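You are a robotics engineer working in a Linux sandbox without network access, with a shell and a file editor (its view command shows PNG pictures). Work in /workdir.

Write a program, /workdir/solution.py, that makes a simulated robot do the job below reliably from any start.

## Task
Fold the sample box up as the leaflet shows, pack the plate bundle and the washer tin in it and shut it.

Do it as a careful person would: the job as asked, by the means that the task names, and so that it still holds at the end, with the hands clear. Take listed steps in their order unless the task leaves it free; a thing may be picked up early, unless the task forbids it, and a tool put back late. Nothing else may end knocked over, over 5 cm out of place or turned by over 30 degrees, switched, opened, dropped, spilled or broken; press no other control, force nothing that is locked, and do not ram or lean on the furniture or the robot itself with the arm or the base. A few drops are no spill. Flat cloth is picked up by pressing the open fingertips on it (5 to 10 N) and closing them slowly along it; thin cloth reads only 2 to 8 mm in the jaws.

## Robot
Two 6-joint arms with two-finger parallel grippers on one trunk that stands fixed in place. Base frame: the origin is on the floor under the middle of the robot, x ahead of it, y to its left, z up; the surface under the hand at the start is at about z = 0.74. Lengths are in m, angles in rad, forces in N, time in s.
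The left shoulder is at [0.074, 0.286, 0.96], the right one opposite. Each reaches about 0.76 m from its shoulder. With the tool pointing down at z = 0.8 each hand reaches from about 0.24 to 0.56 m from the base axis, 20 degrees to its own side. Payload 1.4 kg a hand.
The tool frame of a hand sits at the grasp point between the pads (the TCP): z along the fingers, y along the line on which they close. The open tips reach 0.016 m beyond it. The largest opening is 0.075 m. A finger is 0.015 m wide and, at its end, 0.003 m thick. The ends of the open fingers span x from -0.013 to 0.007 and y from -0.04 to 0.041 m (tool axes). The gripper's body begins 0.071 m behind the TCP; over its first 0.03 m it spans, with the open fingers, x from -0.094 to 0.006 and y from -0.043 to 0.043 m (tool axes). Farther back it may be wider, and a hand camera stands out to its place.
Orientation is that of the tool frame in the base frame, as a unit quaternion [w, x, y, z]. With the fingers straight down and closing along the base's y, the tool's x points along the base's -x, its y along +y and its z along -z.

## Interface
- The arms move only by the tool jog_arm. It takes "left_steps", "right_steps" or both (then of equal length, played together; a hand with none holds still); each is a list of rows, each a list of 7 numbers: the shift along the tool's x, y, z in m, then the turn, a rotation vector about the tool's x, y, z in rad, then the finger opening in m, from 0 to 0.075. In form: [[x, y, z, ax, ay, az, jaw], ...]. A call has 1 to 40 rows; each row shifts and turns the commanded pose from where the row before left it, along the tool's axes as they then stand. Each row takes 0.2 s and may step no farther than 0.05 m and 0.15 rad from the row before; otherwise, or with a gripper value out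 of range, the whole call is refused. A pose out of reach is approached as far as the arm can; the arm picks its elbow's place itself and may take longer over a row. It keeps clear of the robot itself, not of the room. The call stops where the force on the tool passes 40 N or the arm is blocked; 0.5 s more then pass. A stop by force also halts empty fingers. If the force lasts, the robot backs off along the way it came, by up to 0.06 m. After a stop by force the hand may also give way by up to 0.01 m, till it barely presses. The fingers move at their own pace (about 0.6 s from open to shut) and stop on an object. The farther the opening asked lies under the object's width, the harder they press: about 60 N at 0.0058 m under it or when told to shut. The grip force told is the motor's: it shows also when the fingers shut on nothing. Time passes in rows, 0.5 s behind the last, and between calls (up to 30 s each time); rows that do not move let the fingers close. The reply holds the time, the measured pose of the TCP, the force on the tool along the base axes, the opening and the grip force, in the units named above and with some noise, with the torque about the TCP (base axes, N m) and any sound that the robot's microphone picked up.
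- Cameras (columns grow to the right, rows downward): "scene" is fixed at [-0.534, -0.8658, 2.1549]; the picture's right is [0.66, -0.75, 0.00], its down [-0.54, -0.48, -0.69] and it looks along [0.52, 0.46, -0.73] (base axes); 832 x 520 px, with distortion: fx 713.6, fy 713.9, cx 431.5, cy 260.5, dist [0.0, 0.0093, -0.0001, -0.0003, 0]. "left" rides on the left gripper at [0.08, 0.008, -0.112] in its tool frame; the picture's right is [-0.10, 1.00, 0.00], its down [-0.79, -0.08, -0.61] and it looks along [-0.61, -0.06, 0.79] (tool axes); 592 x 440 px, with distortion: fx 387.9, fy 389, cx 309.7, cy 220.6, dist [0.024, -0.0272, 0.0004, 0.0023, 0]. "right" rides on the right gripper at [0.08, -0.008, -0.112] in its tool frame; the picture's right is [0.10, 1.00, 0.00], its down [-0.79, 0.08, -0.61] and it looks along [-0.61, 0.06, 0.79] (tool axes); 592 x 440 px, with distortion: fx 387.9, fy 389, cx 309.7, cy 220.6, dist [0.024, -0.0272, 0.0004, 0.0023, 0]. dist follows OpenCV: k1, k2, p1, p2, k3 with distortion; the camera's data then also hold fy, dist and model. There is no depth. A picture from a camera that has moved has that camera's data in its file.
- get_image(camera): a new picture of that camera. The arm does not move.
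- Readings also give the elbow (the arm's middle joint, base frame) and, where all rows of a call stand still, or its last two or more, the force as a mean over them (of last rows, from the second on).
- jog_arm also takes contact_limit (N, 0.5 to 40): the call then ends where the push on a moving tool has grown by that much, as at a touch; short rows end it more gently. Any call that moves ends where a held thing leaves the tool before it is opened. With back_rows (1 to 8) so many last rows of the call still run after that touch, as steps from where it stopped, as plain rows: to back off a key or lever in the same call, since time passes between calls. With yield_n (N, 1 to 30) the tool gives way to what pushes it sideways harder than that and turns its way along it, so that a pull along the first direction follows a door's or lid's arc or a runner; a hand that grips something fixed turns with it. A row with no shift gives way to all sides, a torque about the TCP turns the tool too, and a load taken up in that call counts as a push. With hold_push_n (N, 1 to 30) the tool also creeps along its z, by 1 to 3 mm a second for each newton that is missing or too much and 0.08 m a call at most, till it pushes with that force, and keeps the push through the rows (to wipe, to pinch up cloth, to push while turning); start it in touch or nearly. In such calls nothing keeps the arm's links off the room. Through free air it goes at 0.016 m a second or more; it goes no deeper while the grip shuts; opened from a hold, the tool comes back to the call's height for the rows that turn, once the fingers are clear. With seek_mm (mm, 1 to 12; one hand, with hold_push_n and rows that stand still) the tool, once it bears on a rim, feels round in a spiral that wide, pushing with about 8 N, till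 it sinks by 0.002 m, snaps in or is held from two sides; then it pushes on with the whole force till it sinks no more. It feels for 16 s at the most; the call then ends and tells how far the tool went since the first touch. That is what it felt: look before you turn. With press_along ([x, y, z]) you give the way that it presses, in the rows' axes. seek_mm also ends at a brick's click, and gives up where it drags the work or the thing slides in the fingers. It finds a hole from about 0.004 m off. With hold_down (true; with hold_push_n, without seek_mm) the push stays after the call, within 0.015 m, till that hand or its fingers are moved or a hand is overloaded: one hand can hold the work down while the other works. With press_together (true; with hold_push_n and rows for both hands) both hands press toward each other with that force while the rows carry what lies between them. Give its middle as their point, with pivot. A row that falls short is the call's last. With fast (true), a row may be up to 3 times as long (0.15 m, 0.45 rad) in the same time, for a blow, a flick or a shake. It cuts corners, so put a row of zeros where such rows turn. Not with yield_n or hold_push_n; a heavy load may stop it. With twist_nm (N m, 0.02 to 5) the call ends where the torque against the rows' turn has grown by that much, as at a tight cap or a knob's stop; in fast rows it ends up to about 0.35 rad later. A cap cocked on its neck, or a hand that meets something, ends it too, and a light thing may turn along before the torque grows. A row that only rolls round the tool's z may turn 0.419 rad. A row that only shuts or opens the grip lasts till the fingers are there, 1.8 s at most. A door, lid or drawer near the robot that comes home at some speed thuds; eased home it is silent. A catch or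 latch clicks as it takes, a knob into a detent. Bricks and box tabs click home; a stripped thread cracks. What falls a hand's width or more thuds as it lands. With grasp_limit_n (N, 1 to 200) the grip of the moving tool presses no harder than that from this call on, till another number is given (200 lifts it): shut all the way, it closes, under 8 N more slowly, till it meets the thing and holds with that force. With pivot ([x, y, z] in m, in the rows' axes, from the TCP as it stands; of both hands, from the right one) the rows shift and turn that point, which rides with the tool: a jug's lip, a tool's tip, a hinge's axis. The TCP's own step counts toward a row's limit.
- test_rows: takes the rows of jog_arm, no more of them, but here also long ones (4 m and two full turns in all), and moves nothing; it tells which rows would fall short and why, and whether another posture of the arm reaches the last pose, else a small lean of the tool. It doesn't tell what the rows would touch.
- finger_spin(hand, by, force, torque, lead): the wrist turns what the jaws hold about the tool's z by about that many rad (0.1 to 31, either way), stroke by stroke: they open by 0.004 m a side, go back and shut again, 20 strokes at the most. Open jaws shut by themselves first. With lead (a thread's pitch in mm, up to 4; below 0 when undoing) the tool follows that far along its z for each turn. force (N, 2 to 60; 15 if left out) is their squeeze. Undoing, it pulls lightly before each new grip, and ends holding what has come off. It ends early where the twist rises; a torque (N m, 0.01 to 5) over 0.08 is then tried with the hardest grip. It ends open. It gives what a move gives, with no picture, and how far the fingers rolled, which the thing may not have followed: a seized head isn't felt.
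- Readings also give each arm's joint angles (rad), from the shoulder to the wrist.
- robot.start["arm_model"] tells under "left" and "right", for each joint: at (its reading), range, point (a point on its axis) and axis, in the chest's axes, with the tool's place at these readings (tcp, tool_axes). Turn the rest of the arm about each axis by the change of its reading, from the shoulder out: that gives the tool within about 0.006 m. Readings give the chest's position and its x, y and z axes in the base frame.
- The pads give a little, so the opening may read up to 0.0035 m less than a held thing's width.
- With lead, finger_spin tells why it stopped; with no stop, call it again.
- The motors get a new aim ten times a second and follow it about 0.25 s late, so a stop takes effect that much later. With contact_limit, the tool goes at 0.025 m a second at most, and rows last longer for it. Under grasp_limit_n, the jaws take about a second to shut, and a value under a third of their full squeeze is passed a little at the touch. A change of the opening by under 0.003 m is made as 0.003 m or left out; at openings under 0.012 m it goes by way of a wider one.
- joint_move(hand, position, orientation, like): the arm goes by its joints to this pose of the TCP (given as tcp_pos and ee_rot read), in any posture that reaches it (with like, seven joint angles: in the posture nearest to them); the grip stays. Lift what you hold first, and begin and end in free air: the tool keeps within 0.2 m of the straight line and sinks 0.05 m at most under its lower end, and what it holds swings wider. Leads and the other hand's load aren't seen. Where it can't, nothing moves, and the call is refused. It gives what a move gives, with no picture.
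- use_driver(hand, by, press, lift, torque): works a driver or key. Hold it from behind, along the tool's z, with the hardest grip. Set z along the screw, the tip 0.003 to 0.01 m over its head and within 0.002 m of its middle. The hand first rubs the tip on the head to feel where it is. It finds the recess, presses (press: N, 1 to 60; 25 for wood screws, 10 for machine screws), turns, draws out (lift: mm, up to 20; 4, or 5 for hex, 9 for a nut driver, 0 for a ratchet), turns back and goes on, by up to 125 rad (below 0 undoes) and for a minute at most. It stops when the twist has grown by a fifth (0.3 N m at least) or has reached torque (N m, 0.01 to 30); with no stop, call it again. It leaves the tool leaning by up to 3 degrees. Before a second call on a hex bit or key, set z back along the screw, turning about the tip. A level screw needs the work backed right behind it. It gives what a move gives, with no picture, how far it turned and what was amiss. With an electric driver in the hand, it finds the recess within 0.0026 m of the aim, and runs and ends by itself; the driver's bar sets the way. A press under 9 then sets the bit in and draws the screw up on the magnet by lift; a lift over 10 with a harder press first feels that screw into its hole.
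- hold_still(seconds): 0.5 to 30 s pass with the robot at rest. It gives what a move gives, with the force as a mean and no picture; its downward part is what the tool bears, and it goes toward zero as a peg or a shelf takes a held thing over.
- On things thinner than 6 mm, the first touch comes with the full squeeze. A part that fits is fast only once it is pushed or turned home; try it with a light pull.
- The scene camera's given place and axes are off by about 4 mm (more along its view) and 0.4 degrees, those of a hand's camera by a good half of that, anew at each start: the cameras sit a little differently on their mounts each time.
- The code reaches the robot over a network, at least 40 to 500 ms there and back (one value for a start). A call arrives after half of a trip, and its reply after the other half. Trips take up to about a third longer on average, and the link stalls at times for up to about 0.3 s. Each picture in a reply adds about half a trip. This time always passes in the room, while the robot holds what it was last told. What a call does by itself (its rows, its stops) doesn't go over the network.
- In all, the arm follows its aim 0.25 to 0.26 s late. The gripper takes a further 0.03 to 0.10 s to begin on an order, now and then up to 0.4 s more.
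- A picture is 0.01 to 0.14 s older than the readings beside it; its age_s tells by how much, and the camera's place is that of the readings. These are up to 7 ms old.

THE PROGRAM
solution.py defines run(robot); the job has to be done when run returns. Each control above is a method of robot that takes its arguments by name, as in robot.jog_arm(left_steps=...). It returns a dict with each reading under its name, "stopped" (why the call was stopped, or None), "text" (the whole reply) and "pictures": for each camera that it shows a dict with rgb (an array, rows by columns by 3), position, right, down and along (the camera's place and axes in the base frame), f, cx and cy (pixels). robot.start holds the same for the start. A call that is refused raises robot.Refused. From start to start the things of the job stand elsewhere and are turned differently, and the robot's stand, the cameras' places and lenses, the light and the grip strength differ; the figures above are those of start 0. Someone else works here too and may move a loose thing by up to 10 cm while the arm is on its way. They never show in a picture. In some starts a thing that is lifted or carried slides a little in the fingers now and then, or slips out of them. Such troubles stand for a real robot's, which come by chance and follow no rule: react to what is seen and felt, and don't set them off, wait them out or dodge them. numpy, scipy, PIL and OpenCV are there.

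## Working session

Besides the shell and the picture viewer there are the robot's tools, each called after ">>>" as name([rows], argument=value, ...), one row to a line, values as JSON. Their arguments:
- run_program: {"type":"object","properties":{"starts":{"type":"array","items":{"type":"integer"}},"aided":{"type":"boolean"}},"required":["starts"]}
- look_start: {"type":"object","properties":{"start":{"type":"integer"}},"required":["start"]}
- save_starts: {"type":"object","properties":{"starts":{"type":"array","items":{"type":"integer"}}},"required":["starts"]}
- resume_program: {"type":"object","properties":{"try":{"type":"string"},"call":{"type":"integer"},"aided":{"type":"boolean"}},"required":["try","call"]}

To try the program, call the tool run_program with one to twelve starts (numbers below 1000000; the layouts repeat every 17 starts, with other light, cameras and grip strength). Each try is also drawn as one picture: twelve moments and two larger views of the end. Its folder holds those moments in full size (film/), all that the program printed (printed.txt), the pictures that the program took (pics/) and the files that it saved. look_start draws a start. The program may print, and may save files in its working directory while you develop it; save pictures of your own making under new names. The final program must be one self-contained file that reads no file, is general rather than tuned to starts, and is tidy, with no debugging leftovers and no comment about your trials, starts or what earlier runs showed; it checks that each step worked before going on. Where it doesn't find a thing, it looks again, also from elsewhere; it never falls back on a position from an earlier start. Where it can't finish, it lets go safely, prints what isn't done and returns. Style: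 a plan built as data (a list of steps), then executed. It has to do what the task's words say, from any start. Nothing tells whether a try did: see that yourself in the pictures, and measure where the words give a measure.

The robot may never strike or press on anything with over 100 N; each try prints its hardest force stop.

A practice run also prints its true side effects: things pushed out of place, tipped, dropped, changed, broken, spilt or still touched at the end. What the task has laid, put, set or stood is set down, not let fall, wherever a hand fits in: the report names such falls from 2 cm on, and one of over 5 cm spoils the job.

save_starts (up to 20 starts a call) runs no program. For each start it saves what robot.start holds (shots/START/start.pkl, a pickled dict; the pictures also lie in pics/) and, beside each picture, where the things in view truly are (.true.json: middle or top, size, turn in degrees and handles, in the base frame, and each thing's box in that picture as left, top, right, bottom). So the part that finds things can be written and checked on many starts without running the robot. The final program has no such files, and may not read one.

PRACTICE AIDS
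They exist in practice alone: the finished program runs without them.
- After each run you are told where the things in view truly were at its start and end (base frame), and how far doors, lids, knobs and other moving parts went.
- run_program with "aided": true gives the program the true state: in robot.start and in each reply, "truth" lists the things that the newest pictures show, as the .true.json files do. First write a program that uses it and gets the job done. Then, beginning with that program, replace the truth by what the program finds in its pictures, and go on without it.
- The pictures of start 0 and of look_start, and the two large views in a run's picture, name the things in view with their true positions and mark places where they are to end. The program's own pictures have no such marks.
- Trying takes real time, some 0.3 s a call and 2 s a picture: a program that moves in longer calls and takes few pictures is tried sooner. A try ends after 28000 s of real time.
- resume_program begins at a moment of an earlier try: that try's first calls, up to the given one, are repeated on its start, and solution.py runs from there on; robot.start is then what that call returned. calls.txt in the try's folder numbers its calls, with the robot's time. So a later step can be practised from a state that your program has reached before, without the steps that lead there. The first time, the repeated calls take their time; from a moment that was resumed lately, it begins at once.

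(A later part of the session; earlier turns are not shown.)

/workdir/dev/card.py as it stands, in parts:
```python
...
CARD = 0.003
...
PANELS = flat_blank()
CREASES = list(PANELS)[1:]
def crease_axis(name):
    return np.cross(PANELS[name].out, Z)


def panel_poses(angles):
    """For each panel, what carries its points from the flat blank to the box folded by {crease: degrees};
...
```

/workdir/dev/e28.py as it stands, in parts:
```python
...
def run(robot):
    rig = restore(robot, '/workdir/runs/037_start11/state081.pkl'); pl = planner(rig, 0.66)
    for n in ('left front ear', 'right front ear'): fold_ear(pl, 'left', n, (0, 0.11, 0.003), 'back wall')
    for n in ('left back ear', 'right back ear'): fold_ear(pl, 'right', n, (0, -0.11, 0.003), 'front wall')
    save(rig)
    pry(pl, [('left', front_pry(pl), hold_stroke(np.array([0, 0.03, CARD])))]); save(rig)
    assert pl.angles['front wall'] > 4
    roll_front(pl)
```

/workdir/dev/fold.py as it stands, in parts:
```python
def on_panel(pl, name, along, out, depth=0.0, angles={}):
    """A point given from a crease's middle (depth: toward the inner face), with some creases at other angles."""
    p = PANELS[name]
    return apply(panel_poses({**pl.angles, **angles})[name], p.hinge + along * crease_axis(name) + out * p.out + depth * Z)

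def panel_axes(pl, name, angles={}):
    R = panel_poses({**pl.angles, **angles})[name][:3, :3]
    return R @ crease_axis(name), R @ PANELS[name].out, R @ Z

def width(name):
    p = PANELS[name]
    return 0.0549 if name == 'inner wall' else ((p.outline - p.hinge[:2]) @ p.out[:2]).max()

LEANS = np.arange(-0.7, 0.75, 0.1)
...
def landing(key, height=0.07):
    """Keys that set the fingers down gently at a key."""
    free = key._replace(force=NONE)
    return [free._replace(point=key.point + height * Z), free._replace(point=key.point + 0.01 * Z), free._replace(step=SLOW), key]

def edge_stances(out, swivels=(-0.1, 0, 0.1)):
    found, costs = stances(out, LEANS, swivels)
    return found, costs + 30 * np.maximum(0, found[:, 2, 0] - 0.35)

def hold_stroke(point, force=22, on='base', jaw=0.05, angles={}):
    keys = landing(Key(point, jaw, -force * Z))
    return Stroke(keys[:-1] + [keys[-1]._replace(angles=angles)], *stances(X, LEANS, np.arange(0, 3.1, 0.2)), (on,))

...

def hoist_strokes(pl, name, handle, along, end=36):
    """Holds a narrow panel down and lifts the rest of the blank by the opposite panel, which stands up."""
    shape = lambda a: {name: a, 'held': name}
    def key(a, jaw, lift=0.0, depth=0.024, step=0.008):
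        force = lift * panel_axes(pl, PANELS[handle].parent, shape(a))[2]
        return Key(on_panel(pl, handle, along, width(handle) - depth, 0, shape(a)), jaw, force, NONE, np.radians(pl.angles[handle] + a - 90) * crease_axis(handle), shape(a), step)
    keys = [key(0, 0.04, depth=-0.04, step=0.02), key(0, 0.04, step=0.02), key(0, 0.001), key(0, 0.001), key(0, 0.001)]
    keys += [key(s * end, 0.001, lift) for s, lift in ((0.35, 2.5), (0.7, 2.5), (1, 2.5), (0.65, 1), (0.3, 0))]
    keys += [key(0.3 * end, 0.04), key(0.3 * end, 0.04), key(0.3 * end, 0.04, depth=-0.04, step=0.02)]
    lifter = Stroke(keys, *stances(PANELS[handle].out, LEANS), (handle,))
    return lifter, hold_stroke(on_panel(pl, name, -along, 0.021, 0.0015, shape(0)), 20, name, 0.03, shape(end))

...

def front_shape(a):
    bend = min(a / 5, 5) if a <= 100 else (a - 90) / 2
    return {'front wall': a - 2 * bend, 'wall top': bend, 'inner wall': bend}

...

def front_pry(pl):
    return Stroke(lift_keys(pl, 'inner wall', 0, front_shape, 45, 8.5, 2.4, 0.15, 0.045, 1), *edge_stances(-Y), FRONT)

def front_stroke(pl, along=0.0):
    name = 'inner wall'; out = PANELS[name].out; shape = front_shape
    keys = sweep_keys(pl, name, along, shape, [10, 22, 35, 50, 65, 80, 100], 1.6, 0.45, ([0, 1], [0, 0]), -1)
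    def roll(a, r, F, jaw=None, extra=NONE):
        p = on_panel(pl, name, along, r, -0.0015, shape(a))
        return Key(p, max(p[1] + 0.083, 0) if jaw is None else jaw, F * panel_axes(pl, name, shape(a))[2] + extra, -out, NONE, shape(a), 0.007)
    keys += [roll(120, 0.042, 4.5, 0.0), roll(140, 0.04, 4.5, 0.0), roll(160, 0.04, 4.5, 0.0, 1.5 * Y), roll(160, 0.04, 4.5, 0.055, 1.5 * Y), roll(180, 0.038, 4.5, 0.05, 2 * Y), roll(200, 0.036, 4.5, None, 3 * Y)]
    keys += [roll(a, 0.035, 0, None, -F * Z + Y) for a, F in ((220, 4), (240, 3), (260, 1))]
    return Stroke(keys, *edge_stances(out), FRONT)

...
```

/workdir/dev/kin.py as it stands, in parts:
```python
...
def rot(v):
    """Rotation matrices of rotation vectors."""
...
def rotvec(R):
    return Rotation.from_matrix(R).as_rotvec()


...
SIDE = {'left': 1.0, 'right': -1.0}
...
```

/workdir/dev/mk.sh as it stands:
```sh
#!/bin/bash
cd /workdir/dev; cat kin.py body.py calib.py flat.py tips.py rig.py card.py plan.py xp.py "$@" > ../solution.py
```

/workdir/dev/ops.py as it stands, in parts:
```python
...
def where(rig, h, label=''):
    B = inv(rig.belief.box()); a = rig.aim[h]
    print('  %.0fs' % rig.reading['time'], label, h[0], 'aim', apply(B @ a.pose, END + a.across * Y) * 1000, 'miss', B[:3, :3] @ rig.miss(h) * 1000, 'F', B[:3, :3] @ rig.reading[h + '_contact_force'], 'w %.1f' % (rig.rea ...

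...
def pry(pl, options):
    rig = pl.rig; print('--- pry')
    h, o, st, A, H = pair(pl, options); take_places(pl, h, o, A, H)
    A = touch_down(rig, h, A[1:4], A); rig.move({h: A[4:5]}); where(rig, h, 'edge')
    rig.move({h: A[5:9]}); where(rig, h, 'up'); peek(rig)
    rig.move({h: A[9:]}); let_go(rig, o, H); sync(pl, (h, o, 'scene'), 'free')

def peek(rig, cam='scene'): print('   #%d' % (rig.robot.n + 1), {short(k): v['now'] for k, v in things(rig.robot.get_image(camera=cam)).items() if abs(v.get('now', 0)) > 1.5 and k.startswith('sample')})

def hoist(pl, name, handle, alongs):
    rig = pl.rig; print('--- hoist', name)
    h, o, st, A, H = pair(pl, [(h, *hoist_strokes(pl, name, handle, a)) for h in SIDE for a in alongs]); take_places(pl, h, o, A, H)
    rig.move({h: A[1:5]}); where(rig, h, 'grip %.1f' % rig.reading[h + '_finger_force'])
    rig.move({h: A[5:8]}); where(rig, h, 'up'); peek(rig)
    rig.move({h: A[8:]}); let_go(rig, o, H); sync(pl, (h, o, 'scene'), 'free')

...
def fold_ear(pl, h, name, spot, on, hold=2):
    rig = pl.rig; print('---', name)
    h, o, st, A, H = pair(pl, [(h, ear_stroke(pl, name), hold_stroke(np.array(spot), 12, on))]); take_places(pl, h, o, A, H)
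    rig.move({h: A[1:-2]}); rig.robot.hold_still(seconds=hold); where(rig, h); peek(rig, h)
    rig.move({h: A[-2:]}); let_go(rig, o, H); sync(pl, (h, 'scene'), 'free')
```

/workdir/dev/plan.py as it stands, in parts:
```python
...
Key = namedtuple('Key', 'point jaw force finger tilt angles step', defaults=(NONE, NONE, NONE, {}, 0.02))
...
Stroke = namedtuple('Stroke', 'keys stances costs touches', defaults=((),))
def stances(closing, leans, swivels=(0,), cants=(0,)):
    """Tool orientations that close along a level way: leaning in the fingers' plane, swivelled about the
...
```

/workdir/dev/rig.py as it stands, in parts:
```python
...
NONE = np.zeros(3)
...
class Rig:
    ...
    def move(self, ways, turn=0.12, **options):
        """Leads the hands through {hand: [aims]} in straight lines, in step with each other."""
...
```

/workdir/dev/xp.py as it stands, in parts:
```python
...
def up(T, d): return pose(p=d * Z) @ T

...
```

>>> resume_program(try="037_start11", call=81, aided=true)

```text
start 11: the program crashed; ended at 374 s after 52 calls; force stops 0; side effects: none; picture: runs/038_start11/film.png
truly, at the start (base frame, m): sample box middle [0.434, 0.087, 0.741], turned -180.0 degrees; plate bundle middle [0.375, -0.301, 0.748], turned -54.0 degrees; sample box inside top [0.434, 0.085, 0.743], turned -180.0 degrees; washer tin middle [0.567, -0.323, 0.748], turned -119.0 degrees; folded work shirt middle [0.49, 0.546, 0.769], turned -89.0 degrees; sample box inner wall middle [0.434, 0.257, 0.741], turned to -0.0 degrees (shut 90.0, open 0.0); sample box right front ear middle [0.32, 0.194, 0.741], turned to -0.0 degrees (shut 90.0, open 0.0); folded work shirt middle [0.507, 0.551, 0.749], turned -91.0 degrees; sample box wall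 top middle [0.434, 0.227, 0.741], turned to -0.0 degrees (shut 90.0, open 0.0); sample box front wall middle [0.434, 0.196, 0.741], turned to -0.0 degrees (shut 90.0, open 0.0); top tool cabinet drawer middle [-0.1, -0.717, 0.872], slid to 0.0 (shut 0.0, open 0.375); sample box lid flap middle [0.435, -0.226, 0.741], turned to 0.0 degrees (shut 90.0, open 0.0); sample box right side middle [0.32, 0.087, 0.741], turned to -0.0 degrees (shut 90.0, open 0.0); sample box left front ear middle [0.548, 0.195, 0.741], turned to -0.0 degrees (shut 90.0, open 0.0); second tool cabinet drawer middle [-0.1, -0.717, 0.779], slid to 0.0 (shut 0.0, open 0.375); sample box right lid wing middle [0.331, -0.13, 0.741], turned to 0.0 degrees (shut 90.0, open 0.0)
truly, at the end (base frame, m): sample box middle [0.401, 0.091, 0.741], turned 179.0 degrees; plate bundle middle [0.375, -0.301, 0.748], turned -54.0 degrees; sample box inside top [0.401, 0.09, 0.743], turned 179.0 degrees; washer tin middle [0.567, -0.323, 0.748], turned -119.0 degrees; sample box inner wall middle [0.404, 0.259, 0.754], turned to 12.4 degrees (shut 90.0, open 0.0); sample box wall top middle [0.403, 0.232, 0.742], turned to 12.2 degrees (shut 90.0, open 0.0); sample box left side middle [0.492, 0.09, 0.769], turned to 79.7 degrees (shut 90.0, open 0.0); sample box back wall middle [0.399, -0.018, 0.742], turned to 0.0 degrees (shut 90.0, open 0.0); sample box right side middle [0.307, 0.093, 0.768], turned to 75.2 degrees (shut 90.0, open 0.0); sample box front wall middle [0.403, 0.201, 0.741], turned to -0.0 degrees (shut 90.0, open 0.0); sample box left back ear middle [0.49, -0.018, 0.769], turned to 0.5 degrees (shut 90.0, open 0.0); sample box left front ear middle [0.49, 0.197, 0.769], turned to 8.0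 degrees (shut 90.0, open 0.0); sample box right back ear middle [0.305, -0.015, 0.768], turned to -1.3 degrees (shut 90.0, open 0.0); sample box right front ear middle [0.311, 0.2, 0.769], turned to 4.5 degrees (shut 90.0, open 0.0); sample box lid middle [0.397, -0.122, 0.742], turned to -0.1 degrees (shut 90.0, open 0.0); sample box left lid wing middle [0.501, -0.127, 0.742], turned to 1.2 degrees (shut 90.0, open 0.0)
truly, parts that move: sample box inner wall turns from 90 (shut) to 0 (open) degrees: -0 at the start, -0 to 13 on the way, 12.4 at the end; sample box right front ear turns from 90 (shut) to 0 (open) degrees: -0 at the start, -5 to 5 on the way, 4.5 at the end; sample box wall top turns from 90 (shut) to 0 (open) degrees: -0 at the start, -0 to 12.9 on the way, 12.2 at the end; sample box front wall turns from 90 (shut) to 0 (open) degrees: -0 at the start, -1.2 to 1.9 on the way, -0 at the end; top tool cabinet drawer slides from 0 (shut) to 375 (open) mm: 0 at the start, 0 to 0 on the way, 0 at the end; sample box lid flap turns from 90 (shut) to 0 (open) degrees: 0 at the start, 0 to 0.2 on the way, 0.2 at the end; sample box right side turns from 90 (shut) to 0 (open) degrees: -0 at the start, -0 to 137.1 on the way, 75.2 at the end; sample box left front ear turns from 90 (shut) to 0 (open) degrees: -0 at the start, -1.3 to 8.4 on the way, 8 at the end
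  0.6  0.7] tilt 0
--- right front ear
pair left cost 0.00 [ 0.  0. -1.] [0.3 1.  0. ] hold [  0. 110.   3.] [ 0. -0. -1.] [-0.8  0.5 -0. ] time 0.5
  284s hold r aim [  0. 110.   3.] miss [1.  0.4 0.6] F [ 0.4  1.5 13.6] w 50.0 lag 48mm 7deg
  289s  l aim [ 66.7 -46.6  37.4] miss [ 17.3 -10.8  -1.3] F [-0.  -0.5  0.4] w 0.0 lag 15mm 4deg
   #97 {'rfe': 5.0, 'rs': 110.9, 'ls': 79.7}
  #101 free {'rs': 81.1, 'rfe': 4.8, 'ls': 79.6, 'lfe': 8.2} moved [ 2.5  0.4 -0.8] tilt 0
--- left back ear
pair right cost 0.04 [-0.1 -0.1 -1. ] [-0.7  0.7  0. ] hold [   0. -110.    3.] [-0. -0. -1.] [ 0.7  0.7 -0. ] time 0.6
  307s hold l aim [  -0. -110.    3.] miss [ 1.5 -0.4 -0.4] F [ 0.7 -0.6 13.2] w 49.8 lag 32mm 4deg
  312s  r aim [-67.6  46.6  37.9] miss [-7.4 -0.8  5.4] F [ 2.2  2.  -0.8] w 0.0 lag 6mm 1deg
   #107 {'ls': 79.8, 'lfe': 8.1, 'rfe': 4.8, 'rs': 81.1}
  #111 free {'rs': 81.1, 'rfe': 4.8, 'ls': 79.7, 'lfe': 8.1} moved [-0.6  0.3 -0.4] tilt 0
--- right back ear
pair right cost 0.00 [ 0.  0. -1.] [ 1.  -0.3  0. ] hold [   0. -110.    3.] [-0.  0. -1.] [ 1.  -0.2 -0. ] time 0.5
  333s hold l aim [  -0. -110.    3.] miss [-0.4 -1.6 -0.8] F [-0.8  0.1 16. ] w 50.0 lag 28mm 2deg
  338s  r aim [66.6 46.6 37.4] miss [20.3 72.6  7. ] F [-0.2 11.   9.7] w 0.0 lag 66mm 13deg
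   #117 {'rbe': 13.2, 'lfe': 8.0, 'rfe': 4.4, 'bw': -1.9, 'rs': 104.2, 'ls': 79.7}
  #121 free {'rs': 81.1, 'rfe': 4.2, 'ls': 79.7, 'lfe': 8.0} moved [-0.5  1.7 -0.3] tilt 0
== saved call 121
--- pry
pair left cost 0.00 [-0.  0. -1.] [ 1.  0. -0.] hold [ 0. 30.  3.] [-0.  0. -1.] [ 0.7 -0.7 -0. ] time 0.3
  356s hold r aim [ 0. 30.  3.] miss [-0.   0.2  1.1] F [ 2.   2.8 23. ] w 49.6 lag 99mm 13deg
  down l 0.1
  360s edge l aim [  -0.  -198.2    0.1] miss [0.5 1.9 0.9] F [-0.2 -9.6  1. ] w 45.6 lag 40mm 8deg
  364s up l aim [   0.  -171.7   75.2] miss [-1.3 37.8 -5.2] F [ 0.2 -0.2 -0.8] w 44.9 lag 6mm 1deg
   #128 {'iw': 13.0, 'wt': 12.9, 'ls': 79.7, 'rs': 75.2, 'lfe': 8.0, 'rfe': 4.6}
  #133 free {'wt': 12.2, 'iw': 12.4, 'rs': 75.2, 'rfe': 4.5, 'ls': 79.7, 'lfe': 8.0} moved [ 0.  -0.1  0. ] tilt 0
== saved call 133
Traceback (most recent call last):
  File "solution.py", line 1037, in run
    assert pl.angles['front wall'] > 4
           ^^^^^^^^^^^^^^^^^^^^^^^^^^^
AssertionError
```

```bash
cd /workdir/dev; python3 - <<'E'
s=open('fold.py').read()
a=s.index("def hoist_strokes"); b=s.index("def front_shape")
s=s[:a]+'''def hoist_strokes(pl, name, handle, along, spot, end=36):
    """Holds a panel down and lifts the rest of the blank by a panel that stands up."""
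    shape = lambda a: {name: a, 'held': name}
    thick = 0.0096 if handle == 'front wall' else CARD
    def grip(a, depth=0.024): return on_panel(pl, handle, along, width(handle) - depth, (thick - CARD) / 2, shape(a))
    def key(a, jaw, share=0.0, depth=0.024, step=0.008):
        way = (grip(a + 1) - grip(a)) / np.radians(1)
        turn = panel_poses({**pl.angles, **shape(a)})[handle][:3, :3] @ rot(-np.pi / 2 * crease_axis(handle))
        return Key(grip(a, depth), jaw, share * (0.25 * way / (way @ way) + 0.4 * Z), NONE, rotvec(turn), shape(a), step)
    shut = thick - 0.002
    keys = [key(0, 0.04, depth=-0.04, step=0.02), key(0, 0.04, step=0.02)] + [key(0, shut)] * 3
    keys += [key(s * end, shut, share) for s, share in ((0.35, 1), (0.7, 1), (1, 0.7), (0.65, 0.3), (0.3, 0))]
    keys += [key(0.3 * end, 0.04), key(0.3 * end, 0.04), key(0.3 * end, 0.04, depth=-0.04, step=0.02)]
    lifter = Stroke(keys, *stances(PANELS[handle].out, LEANS), (handle, 'wall top', 'inner wall'))
    return lifter, hold_stroke(on_panel(pl, name, *spot, 0.0015, shape(0)), 20, name, 0.03, shape(end))

def sweep_keys(pl, name, along, shape, angles, lever, lean, jaws, side):
    axis, out = crease_axis(name), PANELS[name].out; L = width(name); keys = []
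    for i, a in enumerate(angles):
        _, o, n = panel_axes(pl, name, shape(a)); slope = np.arctan2(o[2], o @ out) % (2 * np.pi)
        edge = on_panel(pl, name, along, L, -0.0015, shape(a))
        tilt = np.interp(slope, [1.6, 2.2], [lean, 0])
        overlap = np.interp(slope, [1.1, 1.6], [0.006, 0.012])
        way = -o if slope + tilt > np.pi / 2 else rot(-tilt * axis) @ -Z
        lift = (0.06 + 0.16 * a / 135) / lever
        push = np.interp(slope, [0.4, 1.1], [0.2 / lever, 0])
        key = Key(edge + overlap * way, np.interp(a, *jaws), -push * o + lift * n, side * out, -tilt * axis, shape(a), 0.007)
        if i == 0:
            low = key.point * [1, 1, 0]
            keys += landing(key._replace(point=low + 0.012 * out, force=-2 * Z, step=0.02))
            key = key._replace(point=low, force=-Z - push * out, step=0.005)
        keys.append(key)
    return keys

def panel_stroke(pl, name, along, end, start):
    keys = sweep_keys(pl, name, along, lambda a: {name: a}, [start] + list(np.linspace(20, end, 9)), width(name), 0.2, ([70, 125], [0.045, 0.02]), 1)
    return Stroke(keys, *edge_stances(PANELS[name].out), (name, PANELS[name].parent))

def ear_stroke(pl, name, end=150):
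    low = -0.017 * np.sign(panel_axes(pl, name, {name: 0})[0][2])
    def key(a, F, depth=-0.005, dz=0):
        point = on_panel(pl, name, low, 0.043, depth, {name: a}); point[2] = min(point[2], 0.018) + dz
        return Key(point, 0.0, F * panel_axes(pl, name, {name: a})[2] * [1, 1, 0], angles={name: a}, step=0.01)
    a0 = min(pl.angles[name], 90)
    keys = [key(a0, 0, -0.028, 0.06), key(a0, 0, -0.028)] + [key(a, 2.5 if a < 40 else 1.0) for a in np.linspace(a0 + 10, end, 9)]
    keys += [key(end * 0.58, 0, -0.012), key(end * 0.58, 0, -0.012, 0.06)]
    found, costs = stances(X, [-0.3, -0.15, 0, 0.15, 0.3], (-0.4, -0.2, 0, 0.2, 0.4), [-0.15, 0, 0.15])
    ahead = found[:, :, 0] @ PANELS[name].out < 0
    return Stroke(keys, found[ahead], costs[ahead], (name, PANELS[name].parent))

'''+s[b:]
s=s.replace("[10, 22, 35, 50, 65, 80, 100], 1.6, 0.45,","[10, 22, 35, 50, 65, 80, 90], 0.117, 0.45,")
s=s.replace("bend = min(a / 5, 5) if a <= 100 else (a - 90) / 2","bend = max(a - 90, 0) / 2")
a=s.index("def front_pry"); b=s.index("def front_stroke"); s=s[:a]+s[b:]
open('fold.py','w').write(s)
s=open('ops.py').read()
s=s.replace("def hoist(pl, name, handle, alongs):","def hoist(pl, name, grips):").replace("[(h, *hoist_strokes(pl, name, handle, a)) for h in SIDE for a in alongs]","[(h, *hoist_strokes(pl, name, *g)) for h in SIDE for g in grips]")
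s=s.replace("rig.move({h: A[1:-2]}); rig.robot.hold_still","rig.move({h: A[1:5]}); where(rig, h); peek(rig, h); rig.move({h: A[5:-2]}); rig.robot.hold_still")
open('ops.py','w').write(s)
s=open('e28.py').read()
s=s.replace("pry(pl, [('left', front_pry(pl), hold_stroke(np.array([0, 0.03, CARD])))])","assert min(pl.angles[n] for n in CREASES if 'ear' in n) > 60; hoist(pl, 'front wall', [('right side', -0.045, (0, 0.032)), ('left side', 0.045, (0, 0.032))])")
open('e28.py','w').write(s)
E
python3 - <<'E'
src=''.join(open('/workdir/dev/%s.py'%f).read() for f in 'kin body calib flat tips rig card'.split()); exec(src)
for n in ('right side','left side','front wall','right wing','left wing','flap'): print(n,crease_axis(n))
E
./mk.sh fold.py ops.py e28.py
```

```text
right side [ 0. -1.  0.]
left side [ 0.  1. -0.]
front wall [-1.  0.  0.]
right wing [ 0. -1.  0.]
left wing [ 0.  1. -0.]
flap [1. 0. 0.]
```

>>> resume_program(try="037_start11", call=81, aided=true)

```text
start 11: the program crashed; ended at 364 s after 48 calls; force stops 0; side effects: none; picture: runs/039_start11/film.png
truly, at the start (base frame, m): sample box middle [0.434, 0.087, 0.741], turned -180.0 degrees; plate bundle middle [0.375, -0.301, 0.748], turned -54.0 degrees; sample box inside top [0.434, 0.085, 0.743], turned -180.0 degrees; washer tin middle [0.567, -0.323, 0.748], turned -119.0 degrees; folded work shirt middle [0.49, 0.546, 0.769], turned -89.0 degrees; sample box inner wall middle [0.434, 0.257, 0.741], turned to -0.0 degrees (shut 90.0, open 0.0); sample box right front ear middle [0.32, 0.194, 0.741], turned to -0.0 degrees (shut 90.0, open 0.0); folded work shirt middle [0.507, 0.551, 0.749], turned -91.0 degrees; sample box wall top middle [0.434, 0.227, 0.741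], turned to -0.0 degrees (shut 90.0, open 0.0); sample box front wall middle [0.434, 0.196, 0.741], turned to -0.0 degrees (shut 90.0, open 0.0); top tool cabinet drawer middle [-0.1, -0.717, 0.872], slid to 0.0 (shut 0.0, open 0.375); sample box lid flap middle [0.435, -0.226, 0.741], turned to 0.0 degrees (shut 90.0, open 0.0); sample box right side middle [0.32, 0.087, 0.741], turned to -0.0 degrees (shut 90.0, open 0.0); sample box left front ear middle [0.548, 0.195, 0.741], turned to -0.0 degrees (shut 90.0, open 0.0); second tool cabinet drawer middle [-0.1, -0.717, 0.779], slid to 0.0 (shut 0.0, open 0.375); sample box right lid wing middle [0.331, -0.13, 0.741], turned to 0.0 degrees (shut 90.0, open 0.0)
truly, at the end (base frame, m): sample box middle [0.394, 0.088, 0.742], turned -177.0 degrees; plate bundle middle [0.375, -0.301, 0.748], turned -54.0 degrees; sample box inside top [0.394, 0.086, 0.743], turned -177.0 degrees; washer tin middle [0.567, -0.323, 0.748], turned -119.0 degrees; sample box right back ear middle [0.333, 0.004, 0.775], turned to 85.4 degrees (shut 90.0, open 0.0); sample box front wall middle [0.388, 0.197, 0.742], turned to -0.0 degrees (shut 90.0, open 0.0); sample box right front ear middle [0.325, 0.165, 0.775], turned to 85.2 degrees (shut 90.0, open 0.0); sample box wall top middle [0.386, 0.228, 0.742], turned to 1.0 degrees (shut 90.0, open 0.0); sample box left front ear middle [0.476, 0.199, 0.77], turned to 12.3 degrees (shut 90.0, open 0.0); sample box back wall middle [0.4, -0.021, 0.742], turned to -0.0 degrees (shut 90.0, open 0.0); sample box inner wall middle [0.385, 0.258, 0.743], turned to 1.1 degrees (shut 90.0, open 0.0); sample box left back ear middle [0.464, 0.011, 0.776], turned to 86.0 degrees (shut 90.0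, open 0.0); sample box right side middle [0.301, 0.083, 0.768], turned to 75.9 degrees (shut 90.0, open 0.0); sample box left side middle [0.488, 0.093, 0.768], turned to 73.5 degrees (shut 90.0, open 0.0); sample box lid middle [0.405, -0.125, 0.741], turned to 0.0 degrees (shut 90.0, open 0.0); sample box right lid wing middle [0.302, -0.134, 0.742], turned to 1.3 degrees (shut 90.0, open 0.0)
truly, parts that move: sample box inner wall turns from 90 (shut) to 0 (open) degrees: -0 at the start, -0 to 1.3 on the way, 1.1 at the end; sample box right front ear turns from 90 (shut) to 0 (open) degrees: -0 at the start, -0.9 to 148.8 on the way, 85.2 at the end; sample box wall top turns from 90 (shut) to 0 (open) degrees: -0 at the start, -0 to 1.2 on the way, 1 at the end; sample box front wall turns from 90 (shut) to 0 (open) degrees: -0 at the start, -3.9 to 0.4 on the way, -0 at the end; top tool cabinet drawer slides from 0 (shut) to 375 (open) mm: 0 at the start, 0 to 0 on the way, 0 at the end; sample box lid flap turns from 90 (shut) to 0 (open) degrees: 0 at the start, 0 to 0 on the way, 0 at the end; sample box right side turns from 90 (shut) to 0 (open) degrees: -0 at the start, -0 to 89.3 on the way, 75.9 at the end; sample box left front ear turns from 90 (shut) to 0 (open) degrees: -0 at the start, -1.1 to 25.1 on the way, 12.3 at the end
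 1.  0.3] hold [  0. 110.   3.] [ 0. -0. -1.] [-0.2  1.  -0. ] time 0.3
  286s hold r aim [ -0. 110.   3.] miss [-0.2  0.7  0.1] F [ 1.2 -0.6 15.4] w 50.0 lag 41mm 4deg
  290s  l aim [  62.1 -112.5   19.3] miss [-1.2  1.4  0.2] F [ 1.1 -1.   0.8] w 0.0 lag 5mm 1deg
   #98 {'rfe': 49.5, 'rs': 89.3, 'lfe': 12.3, 'ls': 79.8}
  293s  l aim [ 62.8 -43.5  19.2] miss [ 3.9  0.8 -0.7] F [-1.  -1.1 -0.7] w 0.0 lag 3mm 1deg
   #101 {'rfe': 148.8, 'rs': 76.5, 'ls': 79.7}
  #105 free {'rs': 76.3, 'rfe': 85.2, 'ls': 79.7, 'lfe': 12.3} moved [0.  0.1 0. ] tilt 0
--- left back ear
pair right cost 1.03 [ 0.1 -0.3 -1. ] [ 0.2 -0.9  0.3] hold [   0. -110.    3.] [-0. -0. -1.] [ 1.   0.2 -0. ] time 0.3
  317s hold l aim [   0. -110.    3.] miss [ 1.7  0.2 -0.6] F [ 0.6  0.2 12.9] w 49.8 lag 27mm 3deg
  321s  r aim [-62.7 112.6  19.8] miss [ 1.1  2.5 -2.3] F [ 0.2  0.1 -1.7] w 0.0 lag 8mm 1deg
   #110 {'lbe': 42.0, 'rfe': 85.2, 'lfe': 12.3, 'ls': 82.3, 'rs': 76.3}
  324s  r aim [-63.1  43.5  19.7] miss [-4.   1.2  2. ] F [4.  1.7 0.4] w 0.0 lag 5mm 0deg
   #113 {'lbe': 150.6, 'ls': 73.6, 'rfe': 85.2, 'lfe': 12.3, 'rs': 76.3}
  #117 free {'rs': 76.3, 'rfe': 85.1, 'ls': 73.6, 'lfe': 12.3, 'lbe': 86.1} moved [-0.  -0.1 -0. ] tilt 0
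--- right back ear
pair right cost 1.37 [ 0.3 -0.2 -0.9] [ 0.4 -0.9  0.3] hold [   0. -110.    3.] [-0.  0. -1.] [ 0.4 -0.9 -0. ] time 0.3
  346s hold l aim [   0. -110.    3.] miss [ 1.3 -0.9 -0.5] F [ 1.3 -0.7 12.7] w 49.8 lag 29mm 3deg
  350s  r aim [ 63.5 112.5  20.4] miss [-3.1 -0.2  2.1] F [-0.1  1.  -0.5] w 0.0 lag 5mm 1deg
   #122 {'rbe': 55.1, 'rfe': 85.2, 'lfe': 12.3, 'rs': 84.4, 'lbe': 86.1, 'ls': 73.6}
  354s  r aim [64.1 43.5 20.4] miss [ 2.9  2.2 -1.1] F [-0.2  0.1 -0.1] w 0.0 lag 7mm 0deg
   #125 {'rbe': 149.3, 'rs': 75.9, 'rfe': 85.2, 'lfe': 12.3, 'lbe': 86.0, 'ls': 73.5}
  #129 free {'rs': 75.9, 'rfe': 85.2, 'rbe': 85.4, 'ls': 73.5, 'lfe': 12.3, 'lbe': 86.0} moved [0. 0. 0.] tilt 0
== saved call 129
Traceback (most recent call last):
  File "solution.py", line 1040, in run
    assert min(pl.angles[n] for n in CREASES if 'ear' in n) > 60; hoist(pl, 'front wall', [('right side', -0.045, (0, 0.032)), ('left side', 0.045, (0, 0.032))]); save(rig)
           ^^^^^^^^^^^^^^^^^^^^^^^^^^^^^^^^^^^^^^^^^^^^^^^^^^^^^
AssertionError
```

```bash
cd /workdir; ls dev runs | head -100; wc -l dev/*.py; cat runs/039_start11/printed.txt | head -120
```

```text
dev:
base.py
blank.py
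body.py
calib.py
camlib.py
card.py
e27.py
e28.py
fitk.py
flat.py
fold.py
kin.py
last.sh
lg.py
mk.sh
mont.py
off1.py
off2.py
old
ops.py
ov.py
plan.py
rig.py
tips.py
xp.py

runs:
002_start11
003_start11
004_start11
005_start11
006_start12
007_start12
008_start12
009_start9
010_start9
011_start9
012_start11
012_start12
013_start1
014_start1
015_start1
016_start1
017_start1
018_start1
019_start1
020_start1
021_start11
022_start11
023_start11
024_start0
025_start11
026_start11
027_start1
028_start1
029_start11
030_start11
031_start11
032_start11
033_start11
034_start11
035_start11
036_start11
037_start11
038_start11
039_start11
   59 dev/base.py
   88 dev/blank.py
   52 dev/body.py
  108 dev/calib.py
   10 dev/camlib.py
   58 dev/card.py
    9 dev/e27.py
   19 dev/e28.py
   16 dev/fitk.py
   81 dev/flat.py
  130 dev/fold.py
  128 dev/kin.py
   10 dev/lg.py
   13 dev/mont.py
   23 dev/off1.py
   12 dev/off2.py
   64 dev/ops.py
   17 dev/ov.py
  135 dev/plan.py
  130 dev/rig.py
   31 dev/tips.py
  106 dev/xp.py
 1299 total
--- left front ear
pair left cost 0.00 [ 0.  0. -1.] [0. 1. 0.] hold [  0. 110.   3.] [ 0.1 -0.1 -1. ] [ 0.7 -0.7  0.1] time 0.4
  256s hold r aim [  0.  110.    3.8] miss [-0.   0.6 -0.1] F [ 0.5 -0.1 14.2] w 50.0 lag 48mm 7deg
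  260s  l aim [ -62.9 -112.5   17.9] miss [-6.9 -2.4 -0.1] F [-3.1 -1.8 -0.5] w 0.0 lag 14mm 2deg
   #86 {'lfe': 25.1, 'bw': 2.0, 'fw': -3.9, 'ls': 101.6, 'rs': 81.1}
  264s  l aim [-63.4 -43.5  17.8] miss [-18.7   0.6   5. ] F [-1.5 -0.8  0.2] w 0.0 lag 11mm 3deg
   #89 {'ls': 104.0, 'lfe': 12.4, 'lbe': -2.9, 'fw': -1.6, 'rs': 81.0}
  #93 free {'rs': 81.0, 'ls': 79.8, 'lfe': 12.3} moved [-7.  -0.8  3.2] tilt 0
--- right front ear
pair left cost 0.08 [ 0.   0.3 -1. ] [0.  1.  0.3] hold [  0. 110.   3.] [ 0. -0. -1.] [-0.2  1.  -0. ] time 0.3
  286s hold r aim [ -0. 110.   3.] miss [-0.2  0.7  0.1] F [ 1.2 -0.6 15.4] w 50.0 lag 41mm 4deg
  290s  l aim [  62.1 -112.5   19.3] miss [-1.2  1.4  0.2] F [ 1.1 -1.   0.8] w 0.0 lag 5mm 1deg
   #98 {'rfe': 49.5, 'rs': 89.3, 'lfe': 12.3, 'ls': 79.8}
  293s  l aim [ 62.8 -43.5  19.2] miss [ 3.9  0.8 -0.7] F [-1.  -1.1 -0.7] w 0.0 lag 3mm 1deg
   #101 {'rfe': 148.8, 'rs': 76.5, 'ls': 79.7}
  #105 free {'rs': 76.3, 'rfe': 85.2, 'ls': 79.7, 'lfe': 12.3} moved [0.  0.1 0. ] tilt 0
--- left back ear
pair right cost 1.03 [ 0.1 -0.3 -1. ] [ 0.2 -0.9  0.3] hold [   0. -110.    3.] [-0. -0. -1.] [ 1.   0.2 -0. ] time 0.3
  317s hold l aim [   0. -110.    3.] miss [ 1.7  0.2 -0.6] F [ 0.6  0.2 12.9] w 49.8 lag 27mm 3deg
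  321s  r aim [-62.7 112.6  19.8] miss [ 1.1  2.5 -2.3] F [ 0.2  0.1 -1.7] w 0.0 lag 8mm 1deg
   #110 {'lbe': 42.0, 'rfe': 85.2, 'lfe': 12.3, 'ls': 82.3, 'rs': 76.3}
  324s  r aim [-63.1  43.5  19.7] miss [-4.   1.2  2. ] F [4.  1.7 0.4] w 0.0 lag 5mm 0deg
   #113 {'lbe': 150.6, 'ls': 73.6, 'rfe': 85.2, 'lfe': 12.3, 'rs': 76.3}
  #117 free {'rs': 76.3, 'rfe': 85.1, 'ls': 73.6, 'lfe': 12.3, 'lbe': 86.1} moved [-0.  -0.1 -0. ] tilt 0
--- right back ear
pair right cost 1.37 [ 0.3 -0.2 -0.9] [ 0.4 -0.9  0.3] hold [   0. -110.    3.] [-0.  0. -1.] [ 0.4 -0.9 -0. ] time 0.3
  346s hold l aim [   0. -110.    3.] miss [ 1.3 -0.9 -0.5] F [ 1.3 -0.7 12.7] w 49.8 lag 29mm 3deg
  350s  r aim [ 63.5 112.5  20.4] miss [-3.1 -0.2  2.1] F [-0.1  1.  -0.5] w 0.0 lag 5mm 1deg
   #122 {'rbe': 55.1, 'rfe': 85.2, 'lfe': 12.3, 'rs': 84.4, 'lbe': 86.1, 'ls': 73.6}
  354s  r aim [64.1 43.5 20.4] miss [ 2.9  2.2 -1.1] F [-0.2  0.1 -0.1] w 0.0 lag 7mm 0deg
   #125 {'rbe': 149.3, 'rs': 75.9, 'rfe': 85.2, 'lfe': 12.3, 'lbe': 86.0, 'ls': 73.5}
  #129 free {'rs': 75.9, 'rfe': 85.2, 'rbe': 85.4, 'ls': 73.5, 'lfe': 12.3, 'lbe': 86.0} moved [0. 0. 0.] tilt 0
== saved call 129
Traceback (most recent call last):
  File "solution.py", line 1040, in run
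    assert min(pl.angles[n] for n in CREASES if 'ear' in n) > 60; hoist(pl, 'front wall', [('right side', -0.045, (0, 0.032)), ('left side', 0.045, (0, 0.032))]); save(rig)
           ^^^^^^^^^^^^^^^^^^^^^^^^^^^^^^^^^^^^^^^^^^^^^^^^^^^^^
AssertionError
```

```bash
cd /workdir/dev; cat mk.sh; cat kin.py body.py
```

```text
#!/bin/bash
cd /workdir/dev; cat kin.py body.py calib.py flat.py tips.py rig.py card.py plan.py xp.py "$@" > ../solution.py
from collections import namedtuple

import cv2
import numpy as np
from scipy.ndimage import map_coordinates
from scipy.spatial.transform import Rotation

X, Y, Z = np.eye(3)
TABLE = 0.74


# ---------------------------------------------------------------- poses

def unit(v):
    v = np.asarray(v, float)
    return v / (np.linalg.norm(v, axis=-1, keepdims=True) + 1e-12)


def rot(v):
    """Rotation matrices of rotation vectors."""
    v = np.asarray(v, float)
    a = np.linalg.norm(v, axis=-1)[..., None, None] + 1e-12
    K = np.zeros(v.shape[:-1] + (3, 3))
    K[..., 2, 1], K[..., 0, 2], K[..., 1, 0] = v[..., 0], v[..., 1], v[..., 2]
    K = (K - np.swapaxes(K, -1, -2)) / a
    return np.eye(3) + np.sin(a) * K + (1 - np.cos(a)) * K @ K


def rotvec(R):
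    return Rotation.from_matrix(R).as_rotvec()


def pose(R=np.eye(3), p=np.zeros(3)):
    R, p = np.asarray(R, float), np.asarray(p, float)
    T = np.zeros(np.broadcast_shapes(R.shape[:-2], p.shape[:-1]) + (4, 4))
    T[..., :3, :3], T[..., :3, 3], T[..., 3, 3] = R, p, 1
    return T


def inv(T):
    R = np.swapaxes(T[..., :3, :3], -1, -2)
    return pose(R, -(R @ T[..., :3, 3:])[..., 0])


def apply(T, P):
    """Points P (n x 3, or one) carried by the pose or poses T."""
    P = np.asarray(P, float)
    out = np.atleast_2d(P) @ np.swapaxes(T[..., :3, :3], -1, -2) + T[..., None, :3, 3]
    return out[..., 0, :] if P.ndim == 1 else out


def twist(v, centre):
    """A shift v[:3] with a turn v[3:] about a centre."""
    R = rot(v[..., 3:])
    return pose(R, centre - R @ centre + v[..., :3])


def frame(z, x_hint):
    z = unit(z)
    x = unit(x_hint - z * (x_hint * z).sum(-1, keepdims=True))
    return np.stack([x, np.cross(z, x), z], -1)


# ---------------------------------------------------------------- the arms' kinematics

SIDE = {'left': 1.0, 'right': -1.0}
OTHER = {'left': 'right', 'right': 'left'}
LIMITS = np.array([[-2.58, 2.58], [-1.536, 2.059], [0.035, 3.054], [-1.536, 1.536], [-1.536, 1.536], [-2.059, 2.059]])
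STIFFNESS = np.array([80., 80., 80., 10., 10., 10.])
FLEX = np.array([0.0008, 0.0008, 0.0008, 0.011, 0.011, 0.011])
DEAD_BAND = np.array([0.002, 0.007, 0.005, 0.005, 0.004, 0.003])
AXES = np.array([Z, Y, Y, Y, Z, X])
LINKS = np.array([[0.02, 0, 0], [0, 0, 0.264], [0.245, 0, 0.06], [0.074, 0, 0], [0, 0, 0]])
FLANGE = pose([[0, 0, 1], [0, 1, 0], [-1, 0, 0]], [0.1663, 0, -0.044])
TIP = 0.016
END = np.array([0.0025, 0, TIP])


def shoulder(hand):
    return np.array([0.06, 0.3 * SIDE[hand], 0.96])


def joints_of(hand, reading):
    q, s = reading[hand + '_joint angles'], SIDE[hand]
    return np.array([-s * q[0], q[1], q[3], q[4], s * (q[5] - np.pi / 2), -s * q[6]])


def chain(hand, q):
    """The frames of the six joints and of the tool."""
    q = np.asarray(q) - [0, 0, np.pi / 2, 0, 0, 0]
    frames = [pose(rot(q[..., :1] * Z), shoulder(hand))]
    for j in range(1, 6):
        frames.append(frames[-1] @ pose(rot(q[..., j:j + 1] * AXES[j]), LINKS[j - 1]))
    return frames + [frames[-1] @ FLANGE]


def fk(hand, q):
    return chain(hand, q)[-1]


def ik(hand, T):
    """Joint angles for tool poses, and the margin to the nearest limit (below 0: out of reach)."""
    F = T @ inv(FLANGE)
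    W = F[..., :3, 3] - shoulder(hand)
    yaw = np.arctan2(W[..., 1], W[..., 0])
    M = rot(-yaw[..., None] * Z) @ F[..., :3, :3]
    pitch = (np.arctan2(-M[..., 2, 0], M[..., 0, 0]) + 1) % (2 * np.pi) - 1
    r = np.hypot(W[..., 0], W[..., 1]) - 0.02 - 0.074 * np.cos(pitch)
    h = W[..., 2] + 0.074 * np.sin(pitch)
    a, b, d = 0.264, np.hypot(0.245, 0.06), np.hypot(r, h)
    bend = np.arccos(np.clip((d * d - a * a - b * b) / (2 * a * b), -1, 1))
    lift = np.arctan2(r, h) - np.arctan2(b * np.sin(bend), a + b * np.cos(bend))
    elbow = bend + np.arctan2(0.06, 0.245)
    q = np.stack([yaw, lift, elbow, pitch - lift - elbow + np.pi / 2, np.arcsin(np.clip(M[..., 1, 0], -1, 1)),
                  np.arctan2(-M[..., 1, 2], M[..., 1, 1])], -1)
    return q, np.minimum(np.minimum(q - LIMITS[:, 0], LIMITS[:, 1] - q).min(-1), (a + b - d) * 10)


def torques(frames, point, force):
    """The joint torques with which a point of the hand exerts a force."""
    return np.stack([(np.cross(F[..., :3, :3] @ a, point - F[..., :3, 3]) * force).sum(-1) for F, a in zip(frames, AXES)], -1)


def weight_torques(frames):
    total = 0
    for link, mass, centre in ((1, 1.5, [0, 0, 0.13]), (2, 1.0, [0.12, 0, 0.055]), (3, 0.5, [0.06, 0, 0.05]), (6, 1.0, [-0.04, 0, -0.12])):
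        total = total + torques(frames, apply(frames[link], centre), 9.81 * mass * Z) * (np.arange(6) <= link)
    return total


# ---------------------------------------------------------------- the robot's shape, as balls (x, y, z, radius)

def row_of_balls(a, b, r0, r1, n):
    return np.linspace(np.r_[a, r0], np.r_[b, r1], n)


UPPER_ARM = row_of_balls([0, 0, 0.09], [0, 0, 0.264], 0.042, 0.042, 5)
FOREARM = np.vstack([row_of_balls([0, 0, 0.01], [0.05, 0, 0.06], 0.045, 0.04, 3),
                     row_of_balls([0.09, 0, 0.06], [0.245, 0, 0.06], 0.033, 0.038, 6)])
WRIST = np.array([[0.025, 0, 0.04, 0.035], [0.074, 0, 0.055, 0.036], [0.074, 0, 0.075, 0.036]])
PALM = np.vstack([row_of_balls([-0.044, 0, -0.185], [-0.044, 0, -0.115], 0.034, 0.034, 4),
                  row_of_balls([0.005, 0, -0.124], [0.065, 0, -0.122], 0.009, 0.009, 5), [[0.088, 0, -0.122, 0.018]]]
                 + [row_of_balls([-0.082, y, -0.085], [-0.006, y, -0.085], 0.016, 0.016, 4) for y in (-0.03, 0, 0.03)])
FINGER = np.vstack([row_of_balls([0.003, 0.002, 0.013], [0.0, 0.008, -0.064], 0.003, 0.009, 9),
                    row_of_balls([-0.004, 0.002, 0.013], [-0.036, 0.005, -0.032], 0.003, 0.006, 7),
                    row_of_balls([-0.048, 0.007, -0.046], [-0.086, 0.008, -0.062], 0.007, 0.009, 4), [[-0.025, 0.007, -0.055, 0.01]]])


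def placed(T, balls):
    P = apply(T, balls[:, :3])
    return np.concatenate([P, np.broadcast_to(balls[:, 3:], P.shape[:-1] + (1,))], -1)


def hand_balls(jaw):
    finger = FINGER + [0, jaw / 2, 0, 0]
    return np.vstack([finger, finger * [1, -1, 1, 1], PALM])


def arm_balls(hand, q, jaw):
    F = chain(hand, q)
    return np.concatenate([placed(F[6], hand_balls(jaw)), placed(F[3], WRIST), placed(F[2], FOREARM), placed(F[1], UPPER_ARM)], -2)


def ball_gap(A, B):
    """The least distance between two sets of balls."""
    a, b = A[..., :3], B[..., :3]
    d = (a * a).sum(-1)[..., None] + (b * b).sum(-1)[..., None, :] - 2 * a @ np.swapaxes(b, -1, -2)
    return (np.sqrt(np.maximum(d, 0)) - A[..., 3:] - B[..., None, :, 3]).min((-1, -2))


def block_gaps(balls, T, half):
    """The distance of each ball from a block with this pose and these half sizes."""
    d = np.abs((balls[..., :3] - T[:3, 3]) @ T[:3, :3]) - half
    return np.linalg.norm(np.maximum(d, 0), axis=-1) + np.minimum(d.max(-1), 0) - balls[..., 3]


def trunk_gap(balls):
    shelf = block_gaps(balls, pose(p=[0, 0, 0.865]), [0.16, 0.45, 0.028]).min(-1)
    mast = (np.hypot(balls[..., 0] + 0.02, balls[..., 1]) - np.where(balls[..., 2] < 0.86, 0.13, 0.06) - balls[..., 3]).min(-1)
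    return np.minimum(shelf, mast)
```

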